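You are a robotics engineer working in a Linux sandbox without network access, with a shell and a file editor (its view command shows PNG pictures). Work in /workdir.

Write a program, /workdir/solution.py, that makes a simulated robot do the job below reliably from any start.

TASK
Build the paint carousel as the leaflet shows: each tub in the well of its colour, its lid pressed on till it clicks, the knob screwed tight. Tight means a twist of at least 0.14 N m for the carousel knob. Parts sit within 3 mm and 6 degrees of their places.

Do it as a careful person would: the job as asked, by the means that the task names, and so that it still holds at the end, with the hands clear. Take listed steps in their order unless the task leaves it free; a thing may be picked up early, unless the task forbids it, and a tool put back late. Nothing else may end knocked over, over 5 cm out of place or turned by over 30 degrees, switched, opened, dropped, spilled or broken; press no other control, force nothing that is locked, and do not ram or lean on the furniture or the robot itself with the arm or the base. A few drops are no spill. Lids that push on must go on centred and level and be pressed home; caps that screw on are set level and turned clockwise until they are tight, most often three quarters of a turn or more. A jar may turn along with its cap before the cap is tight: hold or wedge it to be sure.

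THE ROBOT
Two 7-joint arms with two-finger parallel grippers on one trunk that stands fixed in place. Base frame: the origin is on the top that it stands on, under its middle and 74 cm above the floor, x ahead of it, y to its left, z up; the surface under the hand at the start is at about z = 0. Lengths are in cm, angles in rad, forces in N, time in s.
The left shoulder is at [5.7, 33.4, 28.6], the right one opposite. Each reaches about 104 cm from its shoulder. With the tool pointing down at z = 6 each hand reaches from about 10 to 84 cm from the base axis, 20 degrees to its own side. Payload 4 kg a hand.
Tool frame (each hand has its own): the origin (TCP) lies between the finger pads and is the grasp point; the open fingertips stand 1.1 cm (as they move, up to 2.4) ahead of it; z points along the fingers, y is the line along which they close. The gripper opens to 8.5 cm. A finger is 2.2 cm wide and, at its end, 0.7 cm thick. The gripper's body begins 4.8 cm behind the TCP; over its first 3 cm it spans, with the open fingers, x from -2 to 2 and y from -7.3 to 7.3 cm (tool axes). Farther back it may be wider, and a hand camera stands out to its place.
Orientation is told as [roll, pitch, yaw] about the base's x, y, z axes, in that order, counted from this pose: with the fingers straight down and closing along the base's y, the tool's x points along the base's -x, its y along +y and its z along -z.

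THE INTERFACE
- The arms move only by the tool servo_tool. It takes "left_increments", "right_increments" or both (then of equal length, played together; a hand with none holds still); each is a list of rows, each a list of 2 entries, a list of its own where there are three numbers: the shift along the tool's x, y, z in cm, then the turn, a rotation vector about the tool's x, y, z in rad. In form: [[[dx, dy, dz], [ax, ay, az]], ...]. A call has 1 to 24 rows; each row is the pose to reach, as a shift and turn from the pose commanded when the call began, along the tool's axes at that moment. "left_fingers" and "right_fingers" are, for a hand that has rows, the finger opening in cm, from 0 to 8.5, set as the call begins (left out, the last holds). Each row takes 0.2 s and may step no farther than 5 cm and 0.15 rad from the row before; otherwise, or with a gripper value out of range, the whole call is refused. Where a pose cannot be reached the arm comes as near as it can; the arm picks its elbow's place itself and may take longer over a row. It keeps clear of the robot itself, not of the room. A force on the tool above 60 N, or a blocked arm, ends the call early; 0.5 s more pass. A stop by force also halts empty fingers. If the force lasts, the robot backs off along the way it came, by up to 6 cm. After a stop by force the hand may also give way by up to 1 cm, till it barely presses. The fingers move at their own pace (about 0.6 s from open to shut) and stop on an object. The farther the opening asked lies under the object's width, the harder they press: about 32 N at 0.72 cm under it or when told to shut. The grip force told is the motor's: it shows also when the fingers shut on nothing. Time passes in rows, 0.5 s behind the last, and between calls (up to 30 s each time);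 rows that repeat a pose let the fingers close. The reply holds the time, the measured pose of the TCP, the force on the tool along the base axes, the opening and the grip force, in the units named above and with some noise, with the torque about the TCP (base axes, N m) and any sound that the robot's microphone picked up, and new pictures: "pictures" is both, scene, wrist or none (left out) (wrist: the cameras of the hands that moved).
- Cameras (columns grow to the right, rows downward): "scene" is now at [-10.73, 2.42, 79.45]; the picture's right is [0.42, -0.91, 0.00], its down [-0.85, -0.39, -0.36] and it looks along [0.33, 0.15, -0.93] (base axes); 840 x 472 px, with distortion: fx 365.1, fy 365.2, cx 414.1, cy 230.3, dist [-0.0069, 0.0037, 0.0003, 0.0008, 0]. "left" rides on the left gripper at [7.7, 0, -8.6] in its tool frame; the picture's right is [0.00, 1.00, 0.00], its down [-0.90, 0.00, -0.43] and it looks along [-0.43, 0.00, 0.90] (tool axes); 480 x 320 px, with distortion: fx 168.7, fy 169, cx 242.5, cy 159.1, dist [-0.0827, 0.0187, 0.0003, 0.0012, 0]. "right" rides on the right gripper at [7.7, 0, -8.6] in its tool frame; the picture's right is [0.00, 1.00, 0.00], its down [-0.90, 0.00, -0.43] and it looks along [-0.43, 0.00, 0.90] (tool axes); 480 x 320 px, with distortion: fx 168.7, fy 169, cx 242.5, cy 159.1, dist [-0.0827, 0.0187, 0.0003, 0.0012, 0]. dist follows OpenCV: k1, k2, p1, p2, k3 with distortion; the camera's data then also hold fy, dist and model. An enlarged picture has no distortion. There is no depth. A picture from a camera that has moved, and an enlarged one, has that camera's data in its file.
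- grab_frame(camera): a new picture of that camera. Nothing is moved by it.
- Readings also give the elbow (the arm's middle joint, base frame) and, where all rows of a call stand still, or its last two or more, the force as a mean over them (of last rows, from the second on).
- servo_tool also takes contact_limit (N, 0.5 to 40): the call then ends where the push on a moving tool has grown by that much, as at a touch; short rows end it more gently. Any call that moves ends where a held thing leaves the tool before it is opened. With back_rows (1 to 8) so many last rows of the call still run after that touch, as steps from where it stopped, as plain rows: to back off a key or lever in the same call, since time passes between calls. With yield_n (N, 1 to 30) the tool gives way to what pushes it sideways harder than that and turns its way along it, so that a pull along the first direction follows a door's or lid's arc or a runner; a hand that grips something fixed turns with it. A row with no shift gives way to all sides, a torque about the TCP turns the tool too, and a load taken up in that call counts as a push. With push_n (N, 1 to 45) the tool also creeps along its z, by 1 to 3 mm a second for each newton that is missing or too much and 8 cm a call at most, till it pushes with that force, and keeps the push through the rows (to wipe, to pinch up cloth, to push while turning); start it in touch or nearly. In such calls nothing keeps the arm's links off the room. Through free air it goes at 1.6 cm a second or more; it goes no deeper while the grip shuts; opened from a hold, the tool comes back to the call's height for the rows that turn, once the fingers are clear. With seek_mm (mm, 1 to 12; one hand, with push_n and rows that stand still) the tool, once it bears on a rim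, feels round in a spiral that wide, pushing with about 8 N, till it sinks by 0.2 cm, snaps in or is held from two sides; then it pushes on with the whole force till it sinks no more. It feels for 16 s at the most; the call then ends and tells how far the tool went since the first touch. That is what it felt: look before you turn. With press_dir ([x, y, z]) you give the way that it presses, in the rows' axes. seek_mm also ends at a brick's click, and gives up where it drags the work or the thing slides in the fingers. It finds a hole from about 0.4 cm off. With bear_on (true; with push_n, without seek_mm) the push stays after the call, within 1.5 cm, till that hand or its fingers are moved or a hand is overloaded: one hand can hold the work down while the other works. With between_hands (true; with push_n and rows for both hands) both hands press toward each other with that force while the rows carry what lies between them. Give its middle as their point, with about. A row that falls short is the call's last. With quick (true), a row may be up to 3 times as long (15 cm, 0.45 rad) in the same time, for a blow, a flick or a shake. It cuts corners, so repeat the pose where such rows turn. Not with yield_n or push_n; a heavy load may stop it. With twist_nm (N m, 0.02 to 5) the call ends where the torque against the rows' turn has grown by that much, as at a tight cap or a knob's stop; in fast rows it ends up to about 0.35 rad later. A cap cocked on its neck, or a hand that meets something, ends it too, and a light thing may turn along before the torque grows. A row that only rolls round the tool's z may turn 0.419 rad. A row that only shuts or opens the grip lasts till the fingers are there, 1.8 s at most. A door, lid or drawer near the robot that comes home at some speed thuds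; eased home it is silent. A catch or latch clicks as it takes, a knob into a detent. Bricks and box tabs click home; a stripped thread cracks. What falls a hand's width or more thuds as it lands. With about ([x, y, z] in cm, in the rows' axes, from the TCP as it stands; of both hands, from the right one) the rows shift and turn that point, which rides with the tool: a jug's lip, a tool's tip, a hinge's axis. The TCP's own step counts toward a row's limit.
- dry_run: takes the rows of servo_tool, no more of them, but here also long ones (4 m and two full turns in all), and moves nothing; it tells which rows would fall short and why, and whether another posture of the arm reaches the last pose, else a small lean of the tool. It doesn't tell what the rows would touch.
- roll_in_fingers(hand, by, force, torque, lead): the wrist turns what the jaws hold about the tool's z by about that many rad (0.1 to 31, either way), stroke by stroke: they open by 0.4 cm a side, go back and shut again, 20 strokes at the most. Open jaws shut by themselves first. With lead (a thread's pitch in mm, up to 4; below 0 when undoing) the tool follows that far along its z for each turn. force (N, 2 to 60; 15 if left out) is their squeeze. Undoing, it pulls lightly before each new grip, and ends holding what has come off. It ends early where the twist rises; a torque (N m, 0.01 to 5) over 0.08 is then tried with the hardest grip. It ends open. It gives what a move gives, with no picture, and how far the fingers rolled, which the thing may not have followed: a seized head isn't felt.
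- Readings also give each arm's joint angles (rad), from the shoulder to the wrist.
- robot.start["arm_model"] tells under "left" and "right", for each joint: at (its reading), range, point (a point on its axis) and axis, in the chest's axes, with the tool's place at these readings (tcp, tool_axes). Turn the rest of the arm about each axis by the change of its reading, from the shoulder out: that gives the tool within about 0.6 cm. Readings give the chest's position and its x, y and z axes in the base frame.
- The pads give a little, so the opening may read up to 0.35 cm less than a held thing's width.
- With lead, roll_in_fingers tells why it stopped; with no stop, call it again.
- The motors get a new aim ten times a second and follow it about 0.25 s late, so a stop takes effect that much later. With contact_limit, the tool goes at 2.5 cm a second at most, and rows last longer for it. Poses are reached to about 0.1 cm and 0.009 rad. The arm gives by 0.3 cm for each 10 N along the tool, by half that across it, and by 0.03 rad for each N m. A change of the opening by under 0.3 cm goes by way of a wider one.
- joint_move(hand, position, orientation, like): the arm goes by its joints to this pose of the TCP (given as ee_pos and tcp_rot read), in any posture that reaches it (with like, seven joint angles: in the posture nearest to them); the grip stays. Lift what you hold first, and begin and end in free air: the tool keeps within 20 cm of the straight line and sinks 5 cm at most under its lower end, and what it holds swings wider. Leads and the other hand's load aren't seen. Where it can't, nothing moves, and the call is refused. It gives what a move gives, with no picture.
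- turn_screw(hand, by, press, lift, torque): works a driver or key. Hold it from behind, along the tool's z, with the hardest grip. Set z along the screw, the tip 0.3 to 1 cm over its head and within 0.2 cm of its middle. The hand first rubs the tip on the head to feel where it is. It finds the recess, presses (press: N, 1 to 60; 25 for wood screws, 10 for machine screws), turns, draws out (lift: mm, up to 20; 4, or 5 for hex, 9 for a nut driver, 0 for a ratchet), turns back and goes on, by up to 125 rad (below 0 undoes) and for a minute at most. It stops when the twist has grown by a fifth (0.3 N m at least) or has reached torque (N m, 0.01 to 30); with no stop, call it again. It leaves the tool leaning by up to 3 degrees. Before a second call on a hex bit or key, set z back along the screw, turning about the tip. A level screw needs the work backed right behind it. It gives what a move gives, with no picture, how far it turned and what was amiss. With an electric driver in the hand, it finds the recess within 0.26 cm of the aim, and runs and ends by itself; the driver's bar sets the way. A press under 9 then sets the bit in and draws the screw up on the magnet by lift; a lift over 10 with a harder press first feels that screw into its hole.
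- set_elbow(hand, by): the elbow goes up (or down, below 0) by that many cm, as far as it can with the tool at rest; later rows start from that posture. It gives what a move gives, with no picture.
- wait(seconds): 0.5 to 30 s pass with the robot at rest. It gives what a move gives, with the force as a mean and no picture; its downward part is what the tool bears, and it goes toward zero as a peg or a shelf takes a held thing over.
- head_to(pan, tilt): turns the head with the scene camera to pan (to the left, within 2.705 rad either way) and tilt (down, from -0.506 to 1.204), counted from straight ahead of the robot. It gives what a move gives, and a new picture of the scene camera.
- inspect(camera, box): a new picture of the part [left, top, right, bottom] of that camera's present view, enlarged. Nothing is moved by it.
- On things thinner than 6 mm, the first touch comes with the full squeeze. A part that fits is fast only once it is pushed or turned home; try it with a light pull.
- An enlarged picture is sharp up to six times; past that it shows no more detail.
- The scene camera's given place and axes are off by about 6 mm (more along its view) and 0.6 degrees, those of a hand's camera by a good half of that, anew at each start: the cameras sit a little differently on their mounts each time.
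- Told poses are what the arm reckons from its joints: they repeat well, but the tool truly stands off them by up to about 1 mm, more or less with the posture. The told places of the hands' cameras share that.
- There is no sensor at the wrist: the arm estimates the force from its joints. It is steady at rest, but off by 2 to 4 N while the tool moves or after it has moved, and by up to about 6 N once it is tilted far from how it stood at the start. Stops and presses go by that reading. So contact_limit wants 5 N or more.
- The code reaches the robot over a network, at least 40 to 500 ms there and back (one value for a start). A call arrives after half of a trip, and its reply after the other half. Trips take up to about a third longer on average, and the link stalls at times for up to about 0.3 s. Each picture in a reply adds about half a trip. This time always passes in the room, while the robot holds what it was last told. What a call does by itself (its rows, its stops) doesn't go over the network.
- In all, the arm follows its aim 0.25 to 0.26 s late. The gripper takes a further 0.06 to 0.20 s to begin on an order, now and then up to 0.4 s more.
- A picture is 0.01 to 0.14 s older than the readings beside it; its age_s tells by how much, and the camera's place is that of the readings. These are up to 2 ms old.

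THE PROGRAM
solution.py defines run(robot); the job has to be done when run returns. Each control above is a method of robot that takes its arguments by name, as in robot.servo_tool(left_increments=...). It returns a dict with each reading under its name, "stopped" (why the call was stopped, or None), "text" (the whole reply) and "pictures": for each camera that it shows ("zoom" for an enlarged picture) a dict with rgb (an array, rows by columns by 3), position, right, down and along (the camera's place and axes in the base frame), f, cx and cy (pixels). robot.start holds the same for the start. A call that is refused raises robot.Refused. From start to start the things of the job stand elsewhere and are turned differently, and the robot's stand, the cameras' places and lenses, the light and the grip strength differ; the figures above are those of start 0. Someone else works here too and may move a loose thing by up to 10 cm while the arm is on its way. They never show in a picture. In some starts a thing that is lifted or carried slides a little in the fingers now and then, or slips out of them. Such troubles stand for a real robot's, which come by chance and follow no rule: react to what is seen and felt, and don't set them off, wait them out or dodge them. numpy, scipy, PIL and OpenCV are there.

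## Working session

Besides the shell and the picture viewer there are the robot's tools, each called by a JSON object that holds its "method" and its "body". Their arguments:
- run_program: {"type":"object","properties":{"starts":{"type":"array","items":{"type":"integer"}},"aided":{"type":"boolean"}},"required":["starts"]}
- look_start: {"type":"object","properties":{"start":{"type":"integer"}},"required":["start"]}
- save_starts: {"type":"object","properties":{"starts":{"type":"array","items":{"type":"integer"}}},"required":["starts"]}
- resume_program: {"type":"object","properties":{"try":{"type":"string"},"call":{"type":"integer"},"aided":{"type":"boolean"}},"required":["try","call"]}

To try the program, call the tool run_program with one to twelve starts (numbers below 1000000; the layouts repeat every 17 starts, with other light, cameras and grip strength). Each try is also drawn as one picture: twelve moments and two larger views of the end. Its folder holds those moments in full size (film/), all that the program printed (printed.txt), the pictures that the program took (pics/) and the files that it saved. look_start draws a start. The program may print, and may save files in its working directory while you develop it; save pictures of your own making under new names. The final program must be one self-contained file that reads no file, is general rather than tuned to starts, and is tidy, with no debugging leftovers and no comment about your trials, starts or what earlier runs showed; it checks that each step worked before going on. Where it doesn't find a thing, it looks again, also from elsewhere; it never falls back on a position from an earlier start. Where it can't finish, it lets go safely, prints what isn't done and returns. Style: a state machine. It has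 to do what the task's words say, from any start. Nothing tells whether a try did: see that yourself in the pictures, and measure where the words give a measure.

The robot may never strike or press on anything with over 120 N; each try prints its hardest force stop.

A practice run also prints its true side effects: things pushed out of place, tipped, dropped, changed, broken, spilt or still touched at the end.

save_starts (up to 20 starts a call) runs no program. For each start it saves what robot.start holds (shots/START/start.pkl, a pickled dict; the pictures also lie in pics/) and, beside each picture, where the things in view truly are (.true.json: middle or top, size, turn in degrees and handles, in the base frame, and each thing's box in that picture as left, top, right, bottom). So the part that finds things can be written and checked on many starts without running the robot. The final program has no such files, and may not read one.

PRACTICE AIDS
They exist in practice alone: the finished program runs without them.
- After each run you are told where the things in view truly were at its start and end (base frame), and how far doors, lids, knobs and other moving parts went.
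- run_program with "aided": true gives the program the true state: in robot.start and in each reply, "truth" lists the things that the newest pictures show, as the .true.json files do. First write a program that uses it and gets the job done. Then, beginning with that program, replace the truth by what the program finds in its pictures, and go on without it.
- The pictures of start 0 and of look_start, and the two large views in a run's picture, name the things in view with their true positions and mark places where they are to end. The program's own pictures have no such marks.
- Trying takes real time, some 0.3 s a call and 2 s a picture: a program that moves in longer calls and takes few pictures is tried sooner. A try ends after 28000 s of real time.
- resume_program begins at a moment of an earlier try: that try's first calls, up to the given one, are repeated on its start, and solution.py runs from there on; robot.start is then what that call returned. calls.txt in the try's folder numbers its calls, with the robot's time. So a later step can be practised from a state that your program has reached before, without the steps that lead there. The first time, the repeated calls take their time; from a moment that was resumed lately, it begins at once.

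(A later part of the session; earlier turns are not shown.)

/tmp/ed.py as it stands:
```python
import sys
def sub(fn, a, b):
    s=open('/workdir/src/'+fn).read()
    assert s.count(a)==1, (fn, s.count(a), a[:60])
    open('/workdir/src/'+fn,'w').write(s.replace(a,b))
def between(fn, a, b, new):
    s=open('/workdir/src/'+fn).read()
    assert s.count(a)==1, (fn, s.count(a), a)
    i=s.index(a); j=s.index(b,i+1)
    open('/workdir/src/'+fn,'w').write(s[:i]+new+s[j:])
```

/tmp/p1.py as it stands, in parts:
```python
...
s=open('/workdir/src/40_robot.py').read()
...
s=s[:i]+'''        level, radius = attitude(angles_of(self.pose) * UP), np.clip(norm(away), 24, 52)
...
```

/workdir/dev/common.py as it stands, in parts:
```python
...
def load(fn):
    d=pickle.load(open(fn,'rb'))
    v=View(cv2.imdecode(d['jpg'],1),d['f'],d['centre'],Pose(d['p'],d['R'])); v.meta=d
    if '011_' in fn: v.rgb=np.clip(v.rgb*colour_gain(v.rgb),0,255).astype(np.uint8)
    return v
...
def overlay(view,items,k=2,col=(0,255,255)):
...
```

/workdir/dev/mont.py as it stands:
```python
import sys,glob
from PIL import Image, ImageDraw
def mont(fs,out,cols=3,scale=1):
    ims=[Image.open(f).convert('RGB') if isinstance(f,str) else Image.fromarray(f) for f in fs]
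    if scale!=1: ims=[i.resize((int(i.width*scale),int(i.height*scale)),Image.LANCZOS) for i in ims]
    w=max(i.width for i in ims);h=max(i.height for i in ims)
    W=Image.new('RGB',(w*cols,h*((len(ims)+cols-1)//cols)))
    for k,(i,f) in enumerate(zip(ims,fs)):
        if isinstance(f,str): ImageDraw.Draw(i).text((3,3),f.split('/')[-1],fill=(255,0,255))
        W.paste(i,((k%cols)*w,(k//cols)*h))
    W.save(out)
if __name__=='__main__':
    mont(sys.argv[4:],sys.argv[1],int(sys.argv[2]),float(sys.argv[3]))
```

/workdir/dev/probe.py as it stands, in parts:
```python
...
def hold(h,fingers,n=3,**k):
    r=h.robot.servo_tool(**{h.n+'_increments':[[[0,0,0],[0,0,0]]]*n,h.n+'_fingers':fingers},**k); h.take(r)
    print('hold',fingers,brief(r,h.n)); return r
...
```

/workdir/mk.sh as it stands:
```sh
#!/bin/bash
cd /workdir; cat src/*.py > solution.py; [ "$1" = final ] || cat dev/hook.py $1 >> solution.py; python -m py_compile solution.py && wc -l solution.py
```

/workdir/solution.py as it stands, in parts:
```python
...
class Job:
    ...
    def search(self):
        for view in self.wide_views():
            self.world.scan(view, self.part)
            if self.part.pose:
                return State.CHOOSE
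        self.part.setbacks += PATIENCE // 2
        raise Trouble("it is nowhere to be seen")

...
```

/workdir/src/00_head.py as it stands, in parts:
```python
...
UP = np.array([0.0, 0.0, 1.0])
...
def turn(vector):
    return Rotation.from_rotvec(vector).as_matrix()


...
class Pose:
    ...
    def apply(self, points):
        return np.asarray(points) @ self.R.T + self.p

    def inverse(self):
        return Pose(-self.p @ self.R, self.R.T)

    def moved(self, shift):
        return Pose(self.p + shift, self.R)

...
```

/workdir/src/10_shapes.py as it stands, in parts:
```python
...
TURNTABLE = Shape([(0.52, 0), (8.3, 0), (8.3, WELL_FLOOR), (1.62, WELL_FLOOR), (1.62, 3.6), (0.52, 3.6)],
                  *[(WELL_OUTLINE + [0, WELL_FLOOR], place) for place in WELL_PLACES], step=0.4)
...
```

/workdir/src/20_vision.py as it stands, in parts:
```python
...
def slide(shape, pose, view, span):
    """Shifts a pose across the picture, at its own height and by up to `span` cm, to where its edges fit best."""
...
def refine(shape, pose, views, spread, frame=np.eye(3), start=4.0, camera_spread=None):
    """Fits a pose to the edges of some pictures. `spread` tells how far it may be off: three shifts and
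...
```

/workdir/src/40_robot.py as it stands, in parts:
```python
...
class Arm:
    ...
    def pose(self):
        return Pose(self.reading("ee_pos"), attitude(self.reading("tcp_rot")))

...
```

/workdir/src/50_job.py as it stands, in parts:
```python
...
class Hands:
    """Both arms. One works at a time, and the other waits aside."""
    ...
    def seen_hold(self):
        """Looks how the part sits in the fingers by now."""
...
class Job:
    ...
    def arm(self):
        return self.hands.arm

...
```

```bash
cd /workdir; cat > dev/t1.py <<'EOF'
from common import *
np.set_printoptions(precision=2,suppress=True,linewidth=200)
ims=[]
for f in ('runs/023_start42/v023_carry_look.pkl','runs/023_start47/v025_carry_look.pkl'):
    v=load(f); M=v.meta; tool,hold=Pose(*M['tool']),Pose(*M['hold'])
    T=tool.inverse().apply(M['truth']['carousel turntable'][0]); print(hold.p,T,M['truth']['carousel turntable'])
    for sag in np.arange(-0.4,2.1,0.2):
        g=(tool*hold).moved(-sag*UP); s=slide(TURNTABLE,g,v,1.0)
        r=refine(TURNTABLE,s.pose,[v],[0.3,0.1,0.15,0.01,0.05,0.05],tool.R,start=5)
        r2=refine(TURNTABLE,g,[v],[0.3,0.1,0.15,0.01,0.05,0.05],tool.R,start=9)
        print(round(sag,1),(tool.inverse()*r.pose).p,round(np.degrees(r.pose.tilt),1),round(r.support,2),'|',(tool.inverse()*r2.pose).p,round(np.degrees(r2.pose.tilt),1),round(r2.support,2))
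    ims.append(overlay(v,[(TURNTABLE,tool*hold)],1))
mont(ims,'pics/a.png',2,1)
EOF
python dev/t1.py
```

```text
[-0.08  0.    2.53] [-0.05 -0.02  2.44] ([51.6, 4.5, 15.3], 0, -4.0)
-0.4 [0.34 0.09 2.22] 1.3 0.24 | [-0.04 -0.01  2.26] 1.5 0.21
-0.2 [0.21 0.06 2.36] 0.8 0.26 | [-0.12  0.    2.67] 1.9 0.24
0.0 [0.04 0.04 2.55] 0.2 0.24 | [-0.09 -0.    2.68] 0.6 0.25
0.2 [-0.09  0.01  2.68] 0.2 0.23 | [-0.08 -0.    2.72] 0.6 0.25
0.4 [-0.08 -0.01  2.74] 0.1 0.24 | [-0.08 -0.    2.76] 0.1 0.24
0.6 [-0.35 -0.01  3.  ] 0.8 0.23 | [-0.18 -0.03  3.23] 2.3 0.17
0.8 [-0.36 -0.08  3.13] 0.9 0.19 | [-0.2  -0.05  3.41] 1.7 0.16
1.0 [-0.63  0.    3.34] 1.4 0.17 | [-0.24 -0.05  3.6 ] 0.5 0.15
1.2 [-0.77 -0.02  3.52] 1.9 0.16 | [-0.16 -0.05  3.87] 0.4 0.13
1.4 [-0.98 -0.12  3.78] 2.0 0.12 | [-0.21 -0.02  4.01] 0.5 0.15
1.6 [-0.67 -0.11  3.94] 0.8 0.11 | [-0.24 -0.03  4.15] 0.5 0.13
1.8 [-1.17 -0.29  4.29] 1.0 0.07 | [-0.26 -0.03  4.22] 0.1 0.12
2.0 [-0.61  0.    4.26] 0.3 0.12 | [-0.35 -0.03  4.5 ] 0.9 0.09
[-0.04  0.    2.5 ] [ 0.01 -0.05  2.5 ] ([40.3, 16.0, 15.3], 0, -99.0)
-0.4 [ 0.24 -0.    2.24] 1.0 0.22 | [ 0.03 -0.01  2.35] 1.2 0.18
-0.2 [ 0.12 -0.01  2.37] 0.7 0.24 | [0.02 0.01 2.44] 1.1 0.25
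0.0 [-0.    0.01  2.5 ] 0.5 0.25 | [0.03 0.01 2.46] 0.6 0.25
0.2 [-0.04 -0.01  2.56] 0.5 0.22 | [0.02 0.01 2.52] 0.8 0.22
0.4 [-0.14 -0.01  2.66] 0.8 0.2 | [-0.08  0.01  2.75] 1.5 0.18
0.6 [-0.5  -0.03  3.03] 0.8 0.17 | [-0.09  0.01  3.15] 1.6 0.16
0.8 [-0.61  0.06  3.17] 0.9 0.16 | [-0.13  0.    3.29] 0.8 0.15
1.0 [-0.49 -0.2   3.32] 0.7 0.12 | [-0.17  0.    3.45] 1.0 0.14
1.2 [-0.9  -0.14  3.63] 1.2 0.1 | [-0.03 -0.02  3.64] 0.3 0.09
1.4 [-1.08  0.11  3.7 ] 0.4 0.09 | [-0.08  0.04  3.89] 0.3 0.12
1.6 [-1.   -0.26  3.94] 0.4 0.08 | [-0.09 -0.01  4.11] 1.1 0.09
1.8 [-0.77  0.02  4.11] 0.7 0.11 | [-0.12 -0.02  4.23] 0.2 0.09
2.0 [-1.28  0.06  4.48] 0.8 0.07 | [-0.16 -0.08  4.46] 0.3 0.09
```

View /workdir/pics/a.png

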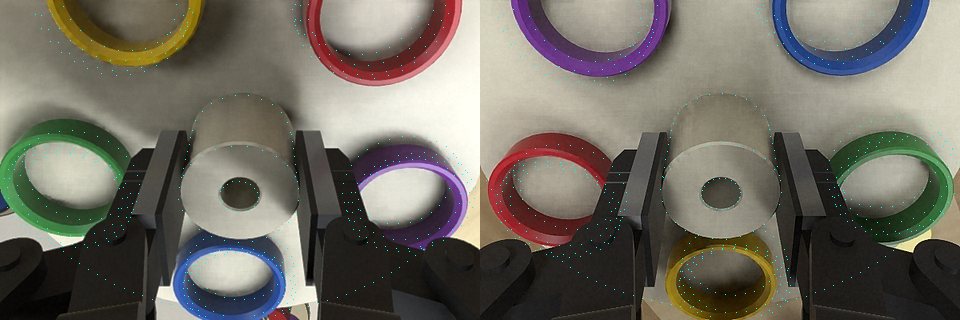

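```bash
cd /tmp; cat > p5.py <<'EOF'
from ed import *
between('50_job.py','''        for tip, sag in ((0, 0), (0, 0.4)''','''            guess = slide(shape, guess, view, 1.0).pose''','''        slips = ((0, 0), (0, 0.4), (0, 0.8), (0, 1.2), (0, 1.6), (-0.25, 0.2), (0.25, 0.2))
        spins = np.linspace(-0.12, 0.12, 7) if shape is TURNTABLE else [0]
        for (tip, sag), spin in itertools.product(slips, spins):
            guess = (tool * Pose(self.hold.p, turn([0, tip, spin]) @ self.hold.R)).moved(-sag * UP)
''')
EOF
python p5.py; cd /workdir; cat > dev/t1.py <<'EOF'
from common import *
import re,time
np.set_printoptions(precision=2,suppress=True,linewidth=200)
class H:  pass
for d in sorted(glob.glob('runs/023_*')):
    fs=[f for f in sorted(glob.glob(d+'/*carry_look.pkl')) if pickle.load(open(f,'rb'))['part']=='turntable']
    v=load(fs[2]); M=v.meta; tool,hold=Pose(*M['tool']),Pose(*M['hold'])
    T=tool.inverse().apply(M['truth']['carousel turntable'][0]); out=[]
    for dz in (0,.6):
        h=H(); h.held=H(); h.held.shape=TURNTABLE; h.arm=H(); h.arm.pose=tool; h.arm.look=lambda *a:v; h.arm.tool_in=lambda v:tool; h.hold=hold.moved(-dz*UP)
        t=time.time()
        try: r=Hands.seen_hold(h); out.append(f"{r.p-T} {np.degrees(r.tilt):.1f} {time.time()-t:.1f}s")
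        except Trouble: out.append('fail')
    print(d,*out)
EOF
python dev/t1.py; grep "TROUBLE grasp carrying" -B7 -A14 runs/023_start45/log.txt | cut -c1-170; echo;  grep "TROUBLE carry knob" -B8 -A1 runs/023_start50/log.txt | cut -c1-220 | head -14; echo; grep "TROUBLE grasp purple" -B6 -A8 runs/023_start51/log.txt | cut -c1-200
```

```text
runs/023_start41 [-0.1  -0.04  0.1 ] 173.2 1.1s [-0.1  -0.04  0.1 ] 173.2 0.9s
runs/023_start42 [0.01 0.04 0.15] 179.9 0.9s [0.01 0.05 0.14] 179.9 0.8s
runs/023_start43 [-0.03 -0.07  0.06] 179.5 0.8s [-0.03 -0.07  0.05] 179.5 0.8s
runs/023_start44 [-0.09  0.02  0.  ] 179.6 0.9s [-0.1   0.02  0.  ] 179.6 0.9s
runs/023_start45 [-0.05 -0.01  0.03] 172.9 0.9s [-0.04 -0.01  0.03] 172.9 0.9s
runs/023_start46 [-0.03 -0.07  0.12] 179.9 1.1s [-0.03 -0.07  0.12] 179.9 1.0s
runs/023_start47 [-0.1   0.04  0.05] 179.9 1.1s [-0.1   0.04  0.05] 179.9 0.8s
runs/023_start48 [-0.04  0.02  0.14] 179.6 0.9s [-0.04  0.02  0.14] 179.6 0.9s
runs/023_start49 [-0.04 -0.03  0.1 ] 179.8 1.0s [-0.04 -0.03  0.09] 179.9 0.8s
runs/023_start50 [-0.05 -0.03  0.06] 179.9 0.9s [-0.05 -0.03  0.06] 179.9 0.9s
runs/023_start51 [-0.07 -0.07  0.07] 179.9 1.0s [-0.08 -0.07  0.07] 179.9 1.0s
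runs/023_start52 [ 0.04 -0.09  0.03] 179.6 1.0s [ 0.04 -0.09  0.03] 179.7 1.0s
[272]     sits v33 True [17.85 14.8   4.62] t0.1 true ([17.9, 14.8, 4.7], 0, -173.0)
[272]     supports [0.66, 0.66, 0.66, 0.66]
[272] APPROACH carrying grip [45.81 23.41  1.88] t0.6
[275]     at right [45.77 23.3  11.82] [-0.   -0.   -2.36] q [ 0.8  1.2 -0.6  0.6  0.5  1.5 -0.3]
[275]     fit v34 carrying grip 21.8 0.78 [45.86 23.41  1.72] t0.5 true ([45.9, 23.4, 1.8], 0, -61.0)
[275] GRASP carrying grip 
[278]     at right [40.91 17.62 11.49] [ 0.01  0.01 -2.29] q [ 0.7  1.  -0.6  1.1  0.6  1.2 -0.4]
[286]   !!! TROUBLE grasp carrying grip the fingers did not get it [45.95 23.36  3.93]
[286]     supports [0.75, 0.76, 0.79]
[286] RECOVER carrying grip 
[287] APPROACH carrying grip [45.91 23.36  1.86] t0.0
[288]     at right [45.89 23.38 11.65] [ 0.    0.01 -2.35] q [ 0.8  1.2 -0.6  0.6  0.6  1.5 -0.3]
[288]   !!! TROUBLE approach carrying grip it is not where it seemed to be [45.89 23.38 11.65]
[288] RECOVER carrying grip 
[288] SEARCH carrying grip 
[290]     at right [44.48 21.96 20.16] [ 0.   -0.   -2.36] q [ 0.8  1.1 -0.6  0.5  0.5  1.6 -0.3]
[290]     scan v38 missing []
[290] APPROACH carrying grip [40.09 15.87  2.08] t0.3
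[294]     at right [40.17 15.85 12.06] [-0.    0.   -2.35] q [ 0.7  0.9 -0.6  1.2  0.5  1.2 -0.5]
[294]     fit v39 carrying grip 20.5 0.75 [39.91 15.8   1.76] t0.2 true ([39.9, 15.8, 1.8], 0, -60.0)
[294] GRASP carrying grip 
[299]     at right [42.47  8.62 11.51] [ 0.01 -0.   -1.23] q [ 0.4  0.9 -0.9  1.4  0.8  1.2  0.5]

[293] APPROACH knob [28.51 -6.91  1.8 ] t0.1
[296]     at left [28.46 -6.94 11.9 ] [0.   0.   1.83] q [ 1.4  0.6  0.5  1.8  2.8 -0.9 -2.5]
[296]     fit v41 knob 24.1 0.97 [28.48 -6.92  1.84] t0.5 true ([28.6, -7.0, 1.8], 0, 88.0)
[296] GRASP knob 
[299]     at left [26.17  0.54 11.  ] [ 0.   -0.    1.87] q [ 1.5  0.5  0.6  2.   2.7 -0.8 -2.5]
[305]     took [-0.05  0.    1.64] t179.8 3.15 36.5
[307]     supports [0.86, 0.87, 0.94]
[307] CARRY knob 
[307]   !!! TROUBLE carry knob no clear way leads there [28.46 -6.88  6.46]
[307] RECOVER knob 
[310] CARRY knob 
[310]   !!! TROUBLE carry knob no clear way leads there [28.51 -6.97  8.99]
[310] RECOVER knob 

[911]     at right [39.82  9.57 10.77] [ 0.   -0.   -1.57] q [ 0.4  1.  -1.   1.4  0.8  1.2  0.1]
[911]     fit v115 purple lid 18.8 0.77 [39.95  9.63  0.7 ] t0.5 true ([40.1, 9.6, 0.6], 0, -84.0)
[911] GRASP purple lid 
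[916]     at right [46.36  5.44  9.65] [-0.01  0.   -0.57] q [ 0.3  1.1 -1.1  1.3  1.   1.3  1.2]
[922]       call servo {'contact_limit': 7} stopped in row 7 (right hand): the force on the tool changed  [40.11, 9.72, 3.08] F [0.3, 0.0, 1.2] T [-0.26, 0.1, 0.11] 
[923]       call servo {'contact_limit': 7} stopped in row 2 (right hand): the force on the tool changed  [40.1, 9.61, 3.07] F [1.0, -1.2, 0.2] T [0.1, 0.01, 0.03] 
[923]   !!! TROUBLE grasp purple lid the fingers met something [40.1   9.61  3.07]
[923]     supports [0.59, 0.61, 0.78]
[923] RECOVER purple lid 
[925] APPROACH purple lid [40.02  9.6   0.58] t0.0
[926]     at right [39.88  9.69 10.62] [ 0.   -0.   -0.52] q [ 0.4  1.1 -1.2  1.4  1.   1.3  1. ]
[926]     fit v118 purple lid 15.4 0.74 [39.92  9.64  0.71] t0.4 true ([40.1, 9.6, 0.6], 0, -84.0)
[926] GRASP purple lid 
[932]     at right [39.49  2.93  9.67] [-0.01  0.11 -1.65] q [ 0.2  0.9 -1.   1.7  0.8  0.9  0. ]
[939]     took [-0.2  -0.    2.01] t172.9 3.45 25.2
```

```bash
cd /workdir; ./mk.sh final; python - <<'EOF'
import ast,re,collections
src=open('solution.py').read(); t=ast.parse(src)
words=collections.Counter(re.findall(r'[A-Za-z_]\w*',src))
states=[s.lower() for s in re.search(r'Enum\("State", "(.*?)"\s*"(.*?)"',src,re.S).expand(r'\1\2').split()]
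for n in ast.walk(t):
    if isinstance(n,(ast.FunctionDef,ast.ClassDef)) and words[n.name]<2 and n.name not in states: print('unused def',n.name)
    if isinstance(n,ast.FunctionDef):
        st={x.id for x in ast.walk(n) if isinstance(x,ast.Name) and isinstance(x.ctx,ast.Store)}|{a.arg for a in n.args.args}
        ld={x.id for x in ast.walk(n) if isinstance(x,ast.Name) and isinstance(x.ctx,ast.Load)}
        u=st-ld-{'_','self'}
        if u: print(n.name,'unused',u)
for n in t.body:
    if isinstance(n,ast.Assign):
        for x in ast.walk(n.targets[0]):
            if isinstance(x,ast.Name) and words[x.id]<2: print('unused const',x.id)
    if isinstance(n,(ast.Import,ast.ImportFrom)):
        for a in n.names:
            if words[a.asname or a.name]<2: print('unused import',a.name)
EOF
awk 'length>120' solution.py; grep -n "open(\|truth\|start [0-9]\|TODO\|debug\|trial" solution.py; tail -5 solution.py; grep -n "#" solution.py | grep -v "\-\-\-\-" | cut -c1-170
```

```text
1606 solution.py
unused def __mul__
        return State.END


def run(robot):
    Job(robot).run()
21:COLOURS = ("red", "yellow", "green", "blue", "purple")  # the wells, counter-clockwise from above
159:SHOULDER = 10.05  # where the post narrows to its threaded stud
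180:    TURN_WEIGHT = 5.0  # pixels of distance that count as much as half a radian of edge direction
185:        self.screens = []  # (shape, pose) of things that stand in the way
239:        weight = np.clip(2 * (peak - 1.3 * np.minimum(*flanks)) / floor - 0.7, 0, 1)  # soft shadows get none
297:    support: float  # the share of the expected edges that were found
298:    length: float  # centimetres of expected edge in a picture
359:PAINTS = {  # hue and its leeway in degrees, range of saturation, range of brightness
373:GRID = np.mgrid[-3:102:CELL, -78:78:CELL, 0:1][..., 0].transpose(1, 2, 0)  # the table's plane, as far as the arms reach
553:    width: float  # where the fingers take it,
554:    grab: float  # which is this far above its bottom
555:    floor: float  # the height of its bottom in the finished carousel
556:    after: "Part" = None  # what has to be in place before it
558:    fast: bool = False  # screwed tight or clicked on
561:    blamed: list = field(default_factory=list)  # the arm at work in each mishap
562:    blanks: list = field(default_factory=list)  # where it seemed to be and was not
563:    tried: list = field(default_factory=list)  # the grasps that failed
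608:        self.body = self.fixtures = np.array(body, float)  # as columns: the robot's stand, and all that is no part
609:        self.post = None  # the point of the table under the post
610:        self.spots = np.zeros((0, 3))  # flat places to set a part down (x, y, radius)
699:MISHAPS = (Trouble, QhullError, ValueError, cv2.error)  # a picture that can't be worked out is trouble too
770:DOWN = np.diag([-1.0, 1.0, -1.0])  # the tool's axes at roll, pitch and yaw 0
771:LENS = np.array([7.69, 0.0, -8.61])  # the hand's camera in the tool's frame
772:WIDE = 8.5  # the fingers' full opening
777:UNSEEN = (0, 0, 200, 4.0)  # a column for the small parts that may stand anywhere
844:        self.gripping = None  # the width of what the fingers hold
938:        for before, row in zip(rows, rows[1:]):  # past half a turn, the turns count on
1010:LEANS = (0, 0.12, -0.12, 0.26, -0.26, 0.4, -0.4, 0.52, -0.52, 0.78)  # above zero the hand's camera is uppermost
1011:ROOM = 1.3  # how much wider than a part the fingers open
1012:STROKE = np.linspace(0, -4.2, 31)  # one clockwise turn of the wrist
1022:    flat = shape.half < 1  # then leaning pads meet it with their low corners
1058:        self.held, self.hold = None, None  # the part in the fingers, and its pose in the tool's frame
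1153:PATIENCE = 18  # setbacks with one part before it is given up
1154:SNUG, FIRM = 0.17, 0.28  # twists of the knob in N m; it counts as tight from 0.14 on
1164:        self.part = self.world.ring  # the part in work
1165:        self.view = None  # the last close picture of it
1166:        self.aim = None  # where its middle goes, as measured from close by
1447:        home = part.floor + rest + (0.2 if entry < 1 else 0.8)  # on the post a part finds the last bit by itselfgrep: warning: stray \ before -
grep: warning: stray \ before -
grep: warning: stray \ before -
```

{"method": "run_program", "body": {"starts": [1005,1006,1007,1008,1009,1010,1011,1012,1013]}}

```text
start 1005: the program ran to its end; ended at 1072 s after 579 calls; force stops 0; side effects: none; picture: runs/024_start1005/film.png
truly, at the start (base frame, cm): carousel foot middle [28.9, 13.5, 5.5], turned -92.0 degrees; bearing ring middle [23.1, 50.8, 1.2], turned 11.0 degrees; carousel turntable middle [40.8, 40.4, 2.7], turned -89.0 degrees; red paint tub middle [25.0, -12.7, 2.8], turned 63.0 degrees; yellow paint tub middle [31.8, -1.1, 2.8], turned -131.0 degrees; green paint tub middle [44.2, -13.0, 2.8], turned 4.0 degrees; blue paint tub middle [12.1, -14.5, 1.9], turned 95.0 degrees; purple paint tub middle [37.4, -7.9, 2.8], turned 170.0 degrees; carrying grip middle [24.9, 23.4, 1.8], turned 92.0 degrees; red tub lid middle [20.5, -21.1, 0.6], turned -135.0 degrees; yellow tub lid middle [48.5, 10.8, 0.6], turned -179.0 degrees; green tub lid middle [46.9, -18.5, 1.1], turned -64.0 degrees; blue tub lid middle [8.7, -1.5, 0.6], turned 124.0 degrees; purple tub lid middle [40.9, 14.2, 0.6], turned -74.0 degrees; carousel knob middle [20.0, 1.6, 0.9], turned 149.0 degrees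; yellow painting shirt middle [38.9, -33.0, 3.3], its own corners (two of the hem, then the upper outer ends) [[30.5, -33.9, 0.2], [37.5, -32.6, 0.1], [43.4, -42.7, 0.1], [32.9, -25.6, 0.1]], the middle of its top edge [47.6, -35.6, 0.2], 21% lying open
truly, at the end (base frame, cm): carousel foot middle [28.8, 13.5, 5.5], turned -93.0 degrees; bearing ring middle [28.7, 13.5, 2.4], turned 8.0 degrees; carousel turntable middle [28.8, 13.5, 4.7], turned -86.0 degrees; red paint tub middle [23.1, 13.0, 5.6], turned 82.0 degrees; yellow paint tub middle [27.3, 7.9, 5.6], turned -145.0 degrees; green paint tub middle [33.7, 10.4, 5.6], turned 6.0 degrees; blue paint tub middle [33.1, 17.2, 5.6], turned 98.0 degrees; purple paint tub middle [26.6, 18.8, 5.6], turned 174.0 degrees; carrying grip middle [28.8, 13.5, 8.3], turned 88.0 degrees; red tub lid middle [23.1, 13.0, 7.5], turned -118.0 degrees; yellow tub lid middle [27.3, 7.9, 7.5], turned -178.0 degrees; green tub lid middle [33.7, 10.4, 7.5], turned -65.0 degrees; blue tub lid middle [33.1, 17.2, 7.5], turned 140.0 degrees; purple tub lid middle [26.6, 18.8, 7.5], turned -89.0 degrees; carousel knob middle [28.8, 13.5, 11.2], turned 152.0 degrees
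The carousel is built.

start 1006: the program ran to its end; ended at 920 s after 510 calls; force stops 0; side effects: none; picture: runs/024_start1006/film.png
truly, at the start (base frame, cm): carousel foot middle [35.8, 3.7, 5.5], turned 145.0 degrees; bearing ring middle [15.4, 18.1, 0.6], turned 111.0 degrees; carousel turntable middle [37.6, 23.9, 2.7], turned -1.0 degrees; red paint tub middle [31.9, -31.4, 1.9], turned 96.0 degrees; yellow paint tub middle [39.9, -10.9, 2.8], turned 120.0 degrees; green paint tub middle [29.0, -18.5, 2.8], turned -17.0 degrees; blue paint tub middle [15.8, -25.3, 1.9], turned 46.0 degrees; purple paint tub middle [44.1, -30.8, 1.9], turned 128.0 degrees; carrying grip middle [20.8, 9.4, 1.8], turned -36.0 degrees; red tub lid middle [10.0, -13.8, 0.6], turned -157.0 degrees; yellow tub lid middle [37.6, -19.1, 1.5], turned 9.0 degrees; green tub lid middle [61.7, -21.0, 0.6], turned -130.0 degrees; blue tub lid middle [32.2, -10.7, 1.5], turned -56.0 degrees; purple tub lid middle [48.8, -2.1, 0.6], turned 121.0 degrees; carousel knob middle [28.2, 44.0, 0.9], turned 64.0 degrees; carousel leaflet middle [62.7, 5.1, 13.3], turned -90.0 degrees
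truly, at the end (base frame, cm): carousel foot middle [35.8, 3.7, 5.5], turned 145.0 degrees; carousel turntable middle [35.8, 3.7, 4.7], turned -3.0 degrees; red paint tub middle [35.4, -2.1, 5.6], turned 82.0 degrees; yellow paint tub middle [41.1, 1.5, 5.6], turned 121.0 degrees; green paint tub middle [39.4, 8.1, 5.6], turned -50.0 degrees; blue paint tub middle [32.6, 8.5, 5.6], turned 44.0 degrees; purple paint tub middle [30.1, 2.2, 5.6], turned 82.0 degrees; carrying grip middle [35.8, 3.7, 8.3], turned -33.0 degrees; red tub lid middle [35.4, -2.1, 7.5], turned -159.0 degrees; yellow tub lid middle [41.1, 1.5, 7.5], turned -6.0 degrees; green tub lid middle [39.4, 8.1, 7.5], turned -131.0 degrees; blue tub lid middle [32.6, 8.5, 7.5], turned -57.0 degrees; purple tub lid middle [30.1, 2.2, 7.5], turned 122.0 degrees; carousel knob middle [35.8, 3.7, 11.2], turned -23.0 degrees; yellow painting shirt middle [38.9, -43.0, 3.2], its own corners (two of the hem, then the upper outer ends) [[30.5, -43.9, 0.2], [37.5, -42.6, 0.1], [43.4, -52.7, 0.1], [32.9, -35.6, 0.1]], the middle of its top edge [47.6, -45.6, 0.2], 21% lying open
The carousel is built.

start 1007: the program ran to its end; ended at 1076 s after 558 calls; force stops 0; side effects: none; picture: runs/024_start1007/film.png
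truly, at the start (base frame, cm): carousel foot middle [40.8, 22.4, 5.5], turned -85.0 degrees; bearing ring middle [26.0, 51.9, 1.5], turned -32.0 degrees; carousel turntable middle [40.7, 42.5, 2.7], turned -90.0 degrees; red paint tub middle [43.3, 12.9, 1.6], turned -3.0 degrees; yellow paint tub middle [44.4, -16.4, 1.9], turned -16.0 degrees; green paint tub middle [29.9, 15.5, 1.9], turned 115.0 degrees; blue paint tub middle [46.4, -8.7, 2.8], turned -49.0 degrees; purple paint tub middle [20.7, 16.9, 1.9], turned 136.0 degrees; carrying grip middle [21.4, 24.1, 1.8], turned 108.0 degrees; red tub lid middle [16.3, -10.9, 0.6], turned -26.0 degrees; yellow tub lid middle [36.7, -15.4, 0.6], turned -113.0 degrees; green tub lid middle [16.0, -0.9, 0.6], turned -6.0 degrees; blue tub lid middle [35.1, -5.6, 1.5], turned 98.0 degrees; purple tub lid middle [44.7, 0.6, 1.5], turned 180.0 degrees; carousel knob middle [33.3, 8.7, 1.8], turned -136.0 degrees; carousel leaflet middle [61.7, 20.4, 13.3], turned -90.0 degrees
truly, at the end (base frame, cm): carousel foot middle [43.9, 22.3, 5.5], turned -86.0 degrees; bearing ring middle [44.0, 22.3, 2.4], turned -31.0 degrees; carousel turntable middle [43.9, 22.2, 4.7], turned -92.0 degrees; red paint tub middle [38.1, 22.4, 5.6], turned -32.0 degrees; yellow paint tub middle [41.9, 16.8, 5.6], turned -6.0 degrees; green paint tub middle [48.5, 18.7, 5.6], turned 83.0 degrees; blue paint tub middle [48.7, 25.4, 5.6], turned -49.0 degrees; purple paint tub middle [42.3, 27.8, 5.6], turned 138.0 degrees; carrying grip middle [43.9, 22.2, 8.3], turned 178.0 degrees; red tub lid middle [38.1, 22.4, 7.5], turned -23.0 degrees; yellow tub lid middle [41.9, 16.8, 7.5], turned -112.0 degrees; green tub lid middle [48.5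, 18.7, 7.5], turned -6.0 degrees; blue tub lid middle [48.7, 25.4, 7.5], turned 99.0 degrees; purple tub lid middle [42.3, 27.8, 7.5], turned 149.0 degrees; carousel knob middle [43.9, 22.3, 11.2], turned -132.0 degrees; carousel part board middle [36.5, 42.5, 0.5], turned -90.0 degrees
calibrate, bearing ring: the pictures of the foot disagree
The carousel is built.

start 1008: the program ran to its end; ended at 936 s after 569 calls; force stops 0; side effects: none; picture: runs/024_start1008/film.png
truly, at the start (base frame, cm): carousel foot middle [39.0, 15.0, 5.5], turned -90.0 degrees; bearing ring middle [40.9, 55.9, 0.6], turned -170.0 degrees; carousel turntable middle [36.5, 34.9, 2.7], turned -148.0 degrees; red paint tub middle [59.3, -13.7, 1.9], turned -101.0 degrees; yellow paint tub middle [28.9, 15.9, 1.9], turned 66.0 degrees; green paint tub middle [12.6, -2.8, 1.9], turned 154.0 degrees; blue paint tub middle [45.6, -14.8, 2.8], turned -4.0 degrees; purple paint tub middle [18.5, -8.3, 1.9], turned 91.0 degrees; carrying grip middle [33.3, 59.1, 1.8], turned 115.0 degrees; red tub lid middle [36.9, -18.3, 1.2], turned 40.0 degrees; yellow tub lid middle [27.9, 7.6, 0.6], turned 143.0 degrees; green tub lid middle [20.6, 8.4, 0.6], turned 137.0 degrees; blue tub lid middle [41.6, -0.7, 1.5], turned 50.0 degrees; purple tub lid middle [44.7, 5.1, 0.6], turned 88.0 degrees; carousel knob middle [18.1, 40.2, 0.9], turned 99.0 degrees; carousel leaflet middle [61.5, 15.0, 13.3], turned -90.0 degrees
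truly, at the end (base frame, cm): carousel foot middle [39.0, 15.1, 5.5], turned -90.0 degrees; bearing ring middle [39.0, 15.1, 2.4], turned -166.0 degrees; carousel turntable middle [39.0, 15.0, 4.7], turned -143.0 degrees; red paint tub middle [35.5, 19.6, 5.6], turned -99.0 degrees; yellow paint tub middle [33.5, 13.1, 5.6], turned 71.0 degrees; green paint tub middle [39.0, 9.2, 5.6], turned 158.0 degrees; blue paint tub middle [44.5, 13.3, 5.6], turned 17.0 degrees; purple paint tub middle [42.3, 19.7, 5.6], turned 170.0 degrees; carrying grip middle [39.0, 15.0, 8.3], turned 126.0 degrees; red tub lid middle [35.5, 19.6, 7.5], turned 46.0 degrees; yellow tub lid middle [33.5, 13.1, 7.5], turned 153.0 degrees; green tub lid middle [39.0, 9.2, 7.5], turned 169.0 degrees; blue tub lid middle [44.5, 13.3, 7.5], turned 35.0 degrees; purple tub lid middle [42.3, 19.7, 7.5], turned 89.0 degrees; carousel knob middle [39.0, 15.1, 11.2], turned 128.0 degrees
grasp, purple lid: the fingers met something
grasp, purple lid: the fingers met something
The carousel is built.

start 1009: the program ran to its end; ended at 907 s after 514 calls; force stops 0; side effects: none; picture: runs/024_start1009/film.png
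truly, at the start (base frame, cm): carousel foot middle [34.7, 14.7, 5.5], turned -179.0 degrees; bearing ring middle [25.2, 49.6, 0.6], turned -179.0 degrees; carousel turntable middle [39.5, 33.7, 2.7], turned -175.0 degrees; red paint tub middle [52.4, -20.5, 1.9], turned 62.0 degrees; yellow paint tub middle [22.3, 12.1, 1.9], turned -99.0 degrees; green paint tub middle [17.7, 6.8, 1.9], turned -14.0 degrees; blue paint tub middle [29.4, -21.4, 1.9], turned -4.0 degrees; purple paint tub middle [22.2, 19.3, 1.9], turned -103.0 degrees; carrying grip middle [45.3, 53.6, 1.8], turned -38.0 degrees; red tub lid middle [27.8, -8.5, 1.5], turned -34.0 degrees; yellow tub lid middle [15.1, -4.8, 0.6], turned 138.0 degrees; green tub lid middle [27.9, -0.1, 1.5], turned 137.0 degrees; blue tub lid middle [45.9, 9.3, 0.6], turned 34.0 degrees; purple tub lid middle [56.2, -13.8, 0.6], turned -46.0 degrees; carousel knob middle [18.3, 40.1, 0.9], turned 174.0 degrees; yellow painting shirt middle [38.9, -33.0, 3.3], its own corners (two of the hem, then the upper outer ends) [[30.5, -33.9, 0.2], [37.5, -32.6, 0.1], [43.4, -42.7, 0.1], [32.9, -25.6, 0.1]], the middle of its top edge [47.6, -35.6, 0.2], 21% lying open
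truly, at the end (base frame, cm): carousel foot middle [34.7, 14.7, 5.5], turned -179.0 degrees; bearing ring middle [34.7, 14.7, 2.4], turned -169.0 degrees; carousel turntable middle [34.7, 14.7, 4.7], turned -172.0 degrees; red paint tub middle [34.0, 20.4, 5.6], turned 65.0 degrees; yellow paint tub middle [29.0, 15.7, 5.6], turned -127.0 degrees; green paint tub middle [31.9, 9.6, 5.6], turned -13.0 degrees; blue paint tub middle [38.6, 10.5, 5.6], turned 13.0 degrees; purple paint tub middle [39.9, 17.1, 5.6], turned -55.0 degrees; carrying grip middle [34.7, 14.7, 8.3], turned -40.0 degrees; red tub lid middle [34.0, 20.4, 7.5], turned -44.0 degrees; yellow tub lid middle [29.0, 15.7, 7.5], turned 140.0 degrees; green tub lid middle [31.9, 9.6, 7.5], turned 124.0 degrees; blue tub lid middle [38.6, 10.5, 7.5], turned 35.0 degrees; purple tub lid middle [39.9, 17.1, 7.5], turned -17.0 degrees; carousel knob middle [34.7, 14.7, 11.2], turned 176.0 degrees
The carousel is built.

start 1010: the program ran to its end; ended at 911 s after 568 calls; force stops 0; side effects: none; picture: runs/024_start1010/film.png
truly, at the start (base frame, cm): carousel foot middle [41.0, 15.0, 5.5], turned -87.0 degrees; bearing ring middle [15.9, 33.9, 0.6], turned 53.0 degrees; carousel turntable middle [22.1, 48.9, 2.6], turned -157.0 degrees; red paint tub middle [25.7, 16.5, 1.9], turned -105.0 degrees; yellow paint tub middle [47.0, 1.7, 2.8], turned -39.0 degrees; green paint tub middle [31.3, -0.4, 2.8], turned 25.0 degrees; blue paint tub middle [47.0, -13.7, 2.8], turned 48.0 degrees; purple paint tub middle [35.0, -11.3, 2.8], turned 162.0 degrees; carrying grip middle [18.5, 1.6, 1.8], turned -163.0 degrees; red tub lid middle [22.1, -20.4, 0.6], turned -153.0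 degrees; yellow tub lid middle [27.1, 8.3, 0.6], turned 102.0 degrees; green tub lid middle [40.6, 2.3, 1.5], turned -165.0 degrees; blue tub lid middle [38.7, -5.0, 1.5], turned -51.0 degrees; purple tub lid middle [17.3, -4.7, 0.6], turned -85.0 degrees; carousel knob middle [22.3, 23.7, 0.9], turned -97.0 degrees; yellow painting shirt middle [38.9, -33.0, 3.3], its own corners (two of the hem, then the upper outer ends) [[30.5, -33.9, 0.2], [37.5, -32.6, 0.1], [43.4, -42.7, 0.1], [32.9, -25.6, 0.1]], the middle of its top edge [47.6, -35.6, 0.2], 21% lying open
truly, at the end (base frame, cm): carousel foot middle [41.0, 15.1, 5.5], turned -87.0 degrees; bearing ring middle [41.1, 15.0, 2.4], turned 57.0 degrees; carousel turntable middle [41.0, 15.0, 4.7], turned -157.0 degrees; red paint tub middle [38.7, 20.3, 5.6], turned -90.0 degrees; yellow paint tub middle [35.2, 14.5, 5.6], turned -38.0 degrees; green paint tub middle [39.7, 9.3, 5.6], turned 12.0 degrees; blue paint tub middle [46.1, 12.1, 5.6], turned 47.0 degrees; purple paint tub middle [45.4, 18.8, 5.6], turned -139.0 degrees; carrying grip middle [41.0, 15.0, 8.3], turned -163.0 degrees; red tub lid middle [38.7, 20.3, 7.5], turned -150.0 degrees; yellow tub lid middle [35.2, 14.5, 7.5], turned 102.0 degrees; green tub lid middle [39.7, 9.3, 7.5], turned -165.0 degrees; blue tub lid middle [46.1, 12.1, 7.5], turned -50.0 degrees; purple tub lid middle [45.4, 18.8, 7.5], turned -55.0 degrees; carousel knob middle [41.0, 15.1, 11.2], turned -96.0 degrees
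The carousel is built.

start 1011: the program ran to its end; ended at 992 s after 544 calls; force stops 0; side effects: none; picture: runs/024_start1011/film.png
truly, at the start (base frame, cm): carousel foot middle [51.7, 4.4, 5.5], turned 0.0 degrees; bearing ring middle [21.5, -10.9, 1.5], turned -101.0 degrees; carousel turntable middle [25.2, 5.3, 2.7], turned -1.0 degrees; red paint tub middle [86.3, 8.1, 1.9], turned -49.0 degrees; yellow paint tub middle [39.6, 1.8, 1.9], turned 27.0 degrees; green paint tub middle [63.4, -1.1, 2.8], turned 50.0 degrees; blue paint tub middle [63.0, -7.3, 2.8], turned -34.0 degrees; purple paint tub middle [88.1, -13.3, 1.9], turned -95.0 degrees; carrying grip middle [47.5, -14.0, 1.8], turned -105.0 degrees; red tub lid middle [64.3, -19.1, 0.6], turned 44.0 degrees; yellow tub lid middle [46.2, -7.1, 0.6], turned -103.0 degrees; green tub lid middle [75.2, -22.6, 0.6], turned 125.0 degrees; blue tub lid middle [51.8, -9.1, 0.6], turned -87.0 degrees; purple tub lid middle [71.7, -8.9, 1.5], turned 25.0 degrees; carousel knob middle [42.7, -12.6, 0.9], turned -8.0 degrees; carousel leaflet middle [49.1, 27.3, 13.3], turned -1.0 degrees
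truly, at the end (base frame, cm): carousel foot middle [51.7, 4.4, 5.5], turned 0.0 degrees; bearing ring middle [51.7, 4.4, 2.4], turned -85.0 degrees; carousel turntable middle [51.8, 4.4, 4.7], turned 3.0 degrees; red paint tub middle [52.0, -1.3, 5.6], turned -75.0 degrees; yellow paint tub middle [57.3, 2.9, 5.6], turned 28.0 degrees; green paint tub middle [54.9, 9.3, 5.6], turned 19.0 degrees; blue paint tub middle [48.1, 8.9, 5.6], turned -34.0 degrees; purple paint tub middle [46.3, 2.3, 5.6], turned -117.0 degrees; carrying grip middle [51.8, 4.4, 8.3], turned -100.0 degrees; red tub lid middle [52.0, -1.3, 7.5], turned 43.0 degrees; yellow tub lid middle [57.3, 2.9, 7.5], turned -104.0 degrees; green tub lid middle [54.9, 9.3, 7.5], turned 124.0 degrees; blue tub lid middle [48.1, 8.9, 7.5], turned -87.0 degrees; purple tub lid middle [46.3, 2.3, 7.5], turned -4.0 degrees; carousel knob middle [51.7, 4.4, 11.2], turned -51.0 degrees
carry, purple tub: it left the fingers
The carousel is built.

start 1012: the program ran to its end; ended at 989 s after 625 calls; force stops 0; side effects: none; picture: runs/024_start1012/film.png
truly, at the start (base frame, cm): carousel foot middle [41.5, 15.7, 5.5], turned -91.0 degrees; bearing ring middle [30.8, 52.9, 0.6], turned 110.0 degrees; carousel turntable middle [39.8, 36.4, 2.7], turned -89.0 degrees; red paint tub middle [35.2, -2.5, 2.8], turned -75.0 degrees; yellow paint tub middle [61.5, -11.9, 1.9], turned 135.0 degrees; green paint tub middle [15.5, -0.6, 1.9], turned 141.0 degrees; blue paint tub middle [48.3, -16.4, 2.8], turned 87.0 degrees; purple paint tub middle [28.8, 6.7, 1.9], turned -61.0 degrees; carrying grip middle [19.6, 12.0, 1.8], turned -74.0 degrees; red tub lid middle [17.7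, -14.6, 0.6], turned 124.0 degrees; yellow tub lid middle [41.5, 5.1, 0.6], turned 111.0 degrees; green tub lid middle [47.5, -6.3, 1.5], turned 180.0 degrees; blue tub lid middle [32.2, -16.8, 1.5], turned 140.0 degrees; purple tub lid middle [29.8, 19.1, 0.6], turned -101.0 degrees; carousel knob middle [17.2, 47.6, 0.9], turned -45.0 degrees; yellow painting shirt middle [38.9, -33.0, 3.3], its own corners (two of the hem, then the upper outer ends) [[30.5, -33.9, 0.2], [37.5, -32.6, 0.1], [43.4, -42.7, 0.1], [32.9, -25.6, 0.1]], the middle of its top edge [47.6, -35.6, 0.2], 21% lying open
truly, at the end (base frame, cm): carousel foot middle [41.5, 15.7, 5.5], turned -91.0 degrees; bearing ring middle [41.5, 15.7, 2.4], turned 120.0 degrees; carousel turntable middle [41.5, 15.7, 4.7], turned -84.0 degrees; red paint tub middle [35.7, 15.0, 5.6], turned -24.0 degrees; yellow paint tub middle [40.3, 10.0, 5.6], turned 141.0 degrees; green paint tub middle [46.6, 12.7, 5.6], turned 177.0 degrees; blue paint tub middle [45.8, 19.6, 5.6], turned 165.0 degrees; purple paint tub middle [39.1, 20.9, 5.6], turned -87.0 degrees; carrying grip middle [41.5, 15.7, 8.3], turned -68.0 degrees; red tub lid middle [35.7, 15.0, 7.5], turned 128.0 degrees; yellow tub lid middle [40.3, 10.0, 7.5], turned 106.0 degrees; green tub lid middle [46.6, 12.7, 7.5], turned -177.0 degrees; blue tub lid middle [45.8, 19.6, 7.5], turned 83.0 degrees; purple tub lid middle [39.1, 20.9, 7.5], turned -118.0 degrees; carousel knob middle [41.5, 15.7, 11.2], turned -43.0 degrees
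grasp, bearing ring: it left the fingers
approach, yellow lid: it is not where it seemed to be
approach, yellow lid: it is not where it seemed to be
carry, yellow lid: it left the fingers
approach, yellow lid: it is not where it seemed to be
The carousel is built.

start 1013: the program ran to its end; ended at 962 s after 612 calls; force stops 0; side effects: none; picture: runs/024_start1013/film.png
truly, at the start (base frame, cm): carousel foot middle [39.0, 15.0, 5.5], turned -90.0 degrees; bearing ring middle [13.1, 44.3, 0.6], turned -166.0 degrees; carousel turntable middle [40.1, 39.9, 2.7], turned 14.0 degrees; red paint tub middle [38.6, 25.4, 1.9], turned 81.0 degrees; yellow paint tub middle [31.4, 5.0, 1.9], turned -12.0 degrees; green paint tub middle [11.3, -6.4, 1.9], turned -166.0 degrees; blue paint tub middle [16.9, -14.6, 1.9], turned -91.0 degrees; purple paint tub middle [31.1, -7.5, 2.8], turned 130.0 degrees; carrying grip middle [19.0, 15.4, 1.8], turned -122.0 degrees; red tub lid middle [25.5, 15.7, 0.6], turned 84.0 degrees; yellow tub lid middle [30.6, -16.9, 1.5], turned -69.0 degrees; green tub lid middle [31.5, 26.2, 1.0], turned -40.0 degrees; blue tub lid middle [33.2, -1.5, 1.5], turned -130.0 degrees; purple tub lid middle [19.7, 7.9, 0.6], turned -140.0 degrees; carousel knob middle [22.2, 32.8, 1.5], turned -138.0 degrees; carousel leaflet middle [62.4, 16.9, 13.3], turned -89.0 degrees
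truly, at the end (base frame, cm): carousel foot middle [39.0, 15.0, 5.5], turned -93.0 degrees; carousel turntable middle [39.0, 15.1, 4.7], turned 13.0 degrees; red paint tub middle [40.2, 9.4, 5.6], turned 125.0 degrees; yellow paint tub middle [44.8, 14.5, 5.6], turned 34.0 degrees; green paint tub middle [41.3, 20.4, 5.6], turned 120.0 degrees; blue paint tub middle [34.6, 18.8, 5.6], turned -58.0 degrees; purple paint tub middle [34.0, 12.0, 5.6], turned 174.0 degrees; carrying grip middle [39.0, 15.0, 8.3], turned -122.0 degrees; red tub lid middle [40.2, 9.4, 7.5], turned 116.0 degrees; yellow tub lid middle [44.8, 14.5, 7.5], turned -54.0 degrees; green tub lid middle [41.3, 20.4, 7.5], turned -58.0 degrees; blue tub lid middle [34.6, 18.8, 7.5], turned -130.0 degrees; purple tub lid middle [34.0, 12.0, 7.5], turned -169.0 degrees; carousel knob middle [39.0, 15.0, 11.2], turned -143.0 degrees
grasp, carrying grip: it has moved
approach, carrying grip: it is not where it seemed to be
carry, purple tub: it left the fingers
approach, purple tub: it is not where it seemed to be
The carousel is built.
```

```bash
cd /workdir; ls runs/024_start1005; ls runs/024_start1005/pics | tail -16; ls runs/024_start1005/film; cat dev/mont.py
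```

```text
calls.txt
film
film.png
pics
printed.txt
solution.py
615_zoom.json
615_zoom.png
618_zoom.json
618_zoom.png
619_zoom.json
619_zoom.png
620_zoom.json
620_zoom.png
621_zoom.json
621_zoom.png
622_zoom.json
622_zoom.png
623_zoom.json
623_zoom.png
624_zoom.json
624_zoom.png
00_0s.png
01_31s.png
02_56s.png
03_112s.png
04_152s.png
05_202s.png
06_282s.png
07_351s.png
08_613s.png
09_837s.png
10_930s.png
11_1072s.png
import sys,glob
from PIL import Image, ImageDraw
def mont(fs,out,cols=3,scale=1):
    ims=[Image.open(f).convert('RGB') if isinstance(f,str) else Image.fromarray(f) for f in fs]
    if scale!=1: ims=[i.resize((int(i.width*scale),int(i.height*scale)),Image.LANCZOS) for i in ims]
    w=max(i.width for i in ims);h=max(i.height for i in ims)
    W=Image.new('RGB',(w*cols,h*((len(ims)+cols-1)//cols)))
    for k,(i,f) in enumerate(zip(ims,fs)):
        if isinstance(f,str): ImageDraw.Draw(i).text((3,3),f.split('/')[-1],fill=(255,0,255))
        W.paste(i,((k%cols)*w,(k//cols)*h))
    W.save(out)
if __name__=='__main__':
    mont(sys.argv[4:],sys.argv[1],int(sys.argv[2]),float(sys.argv[3]))
```

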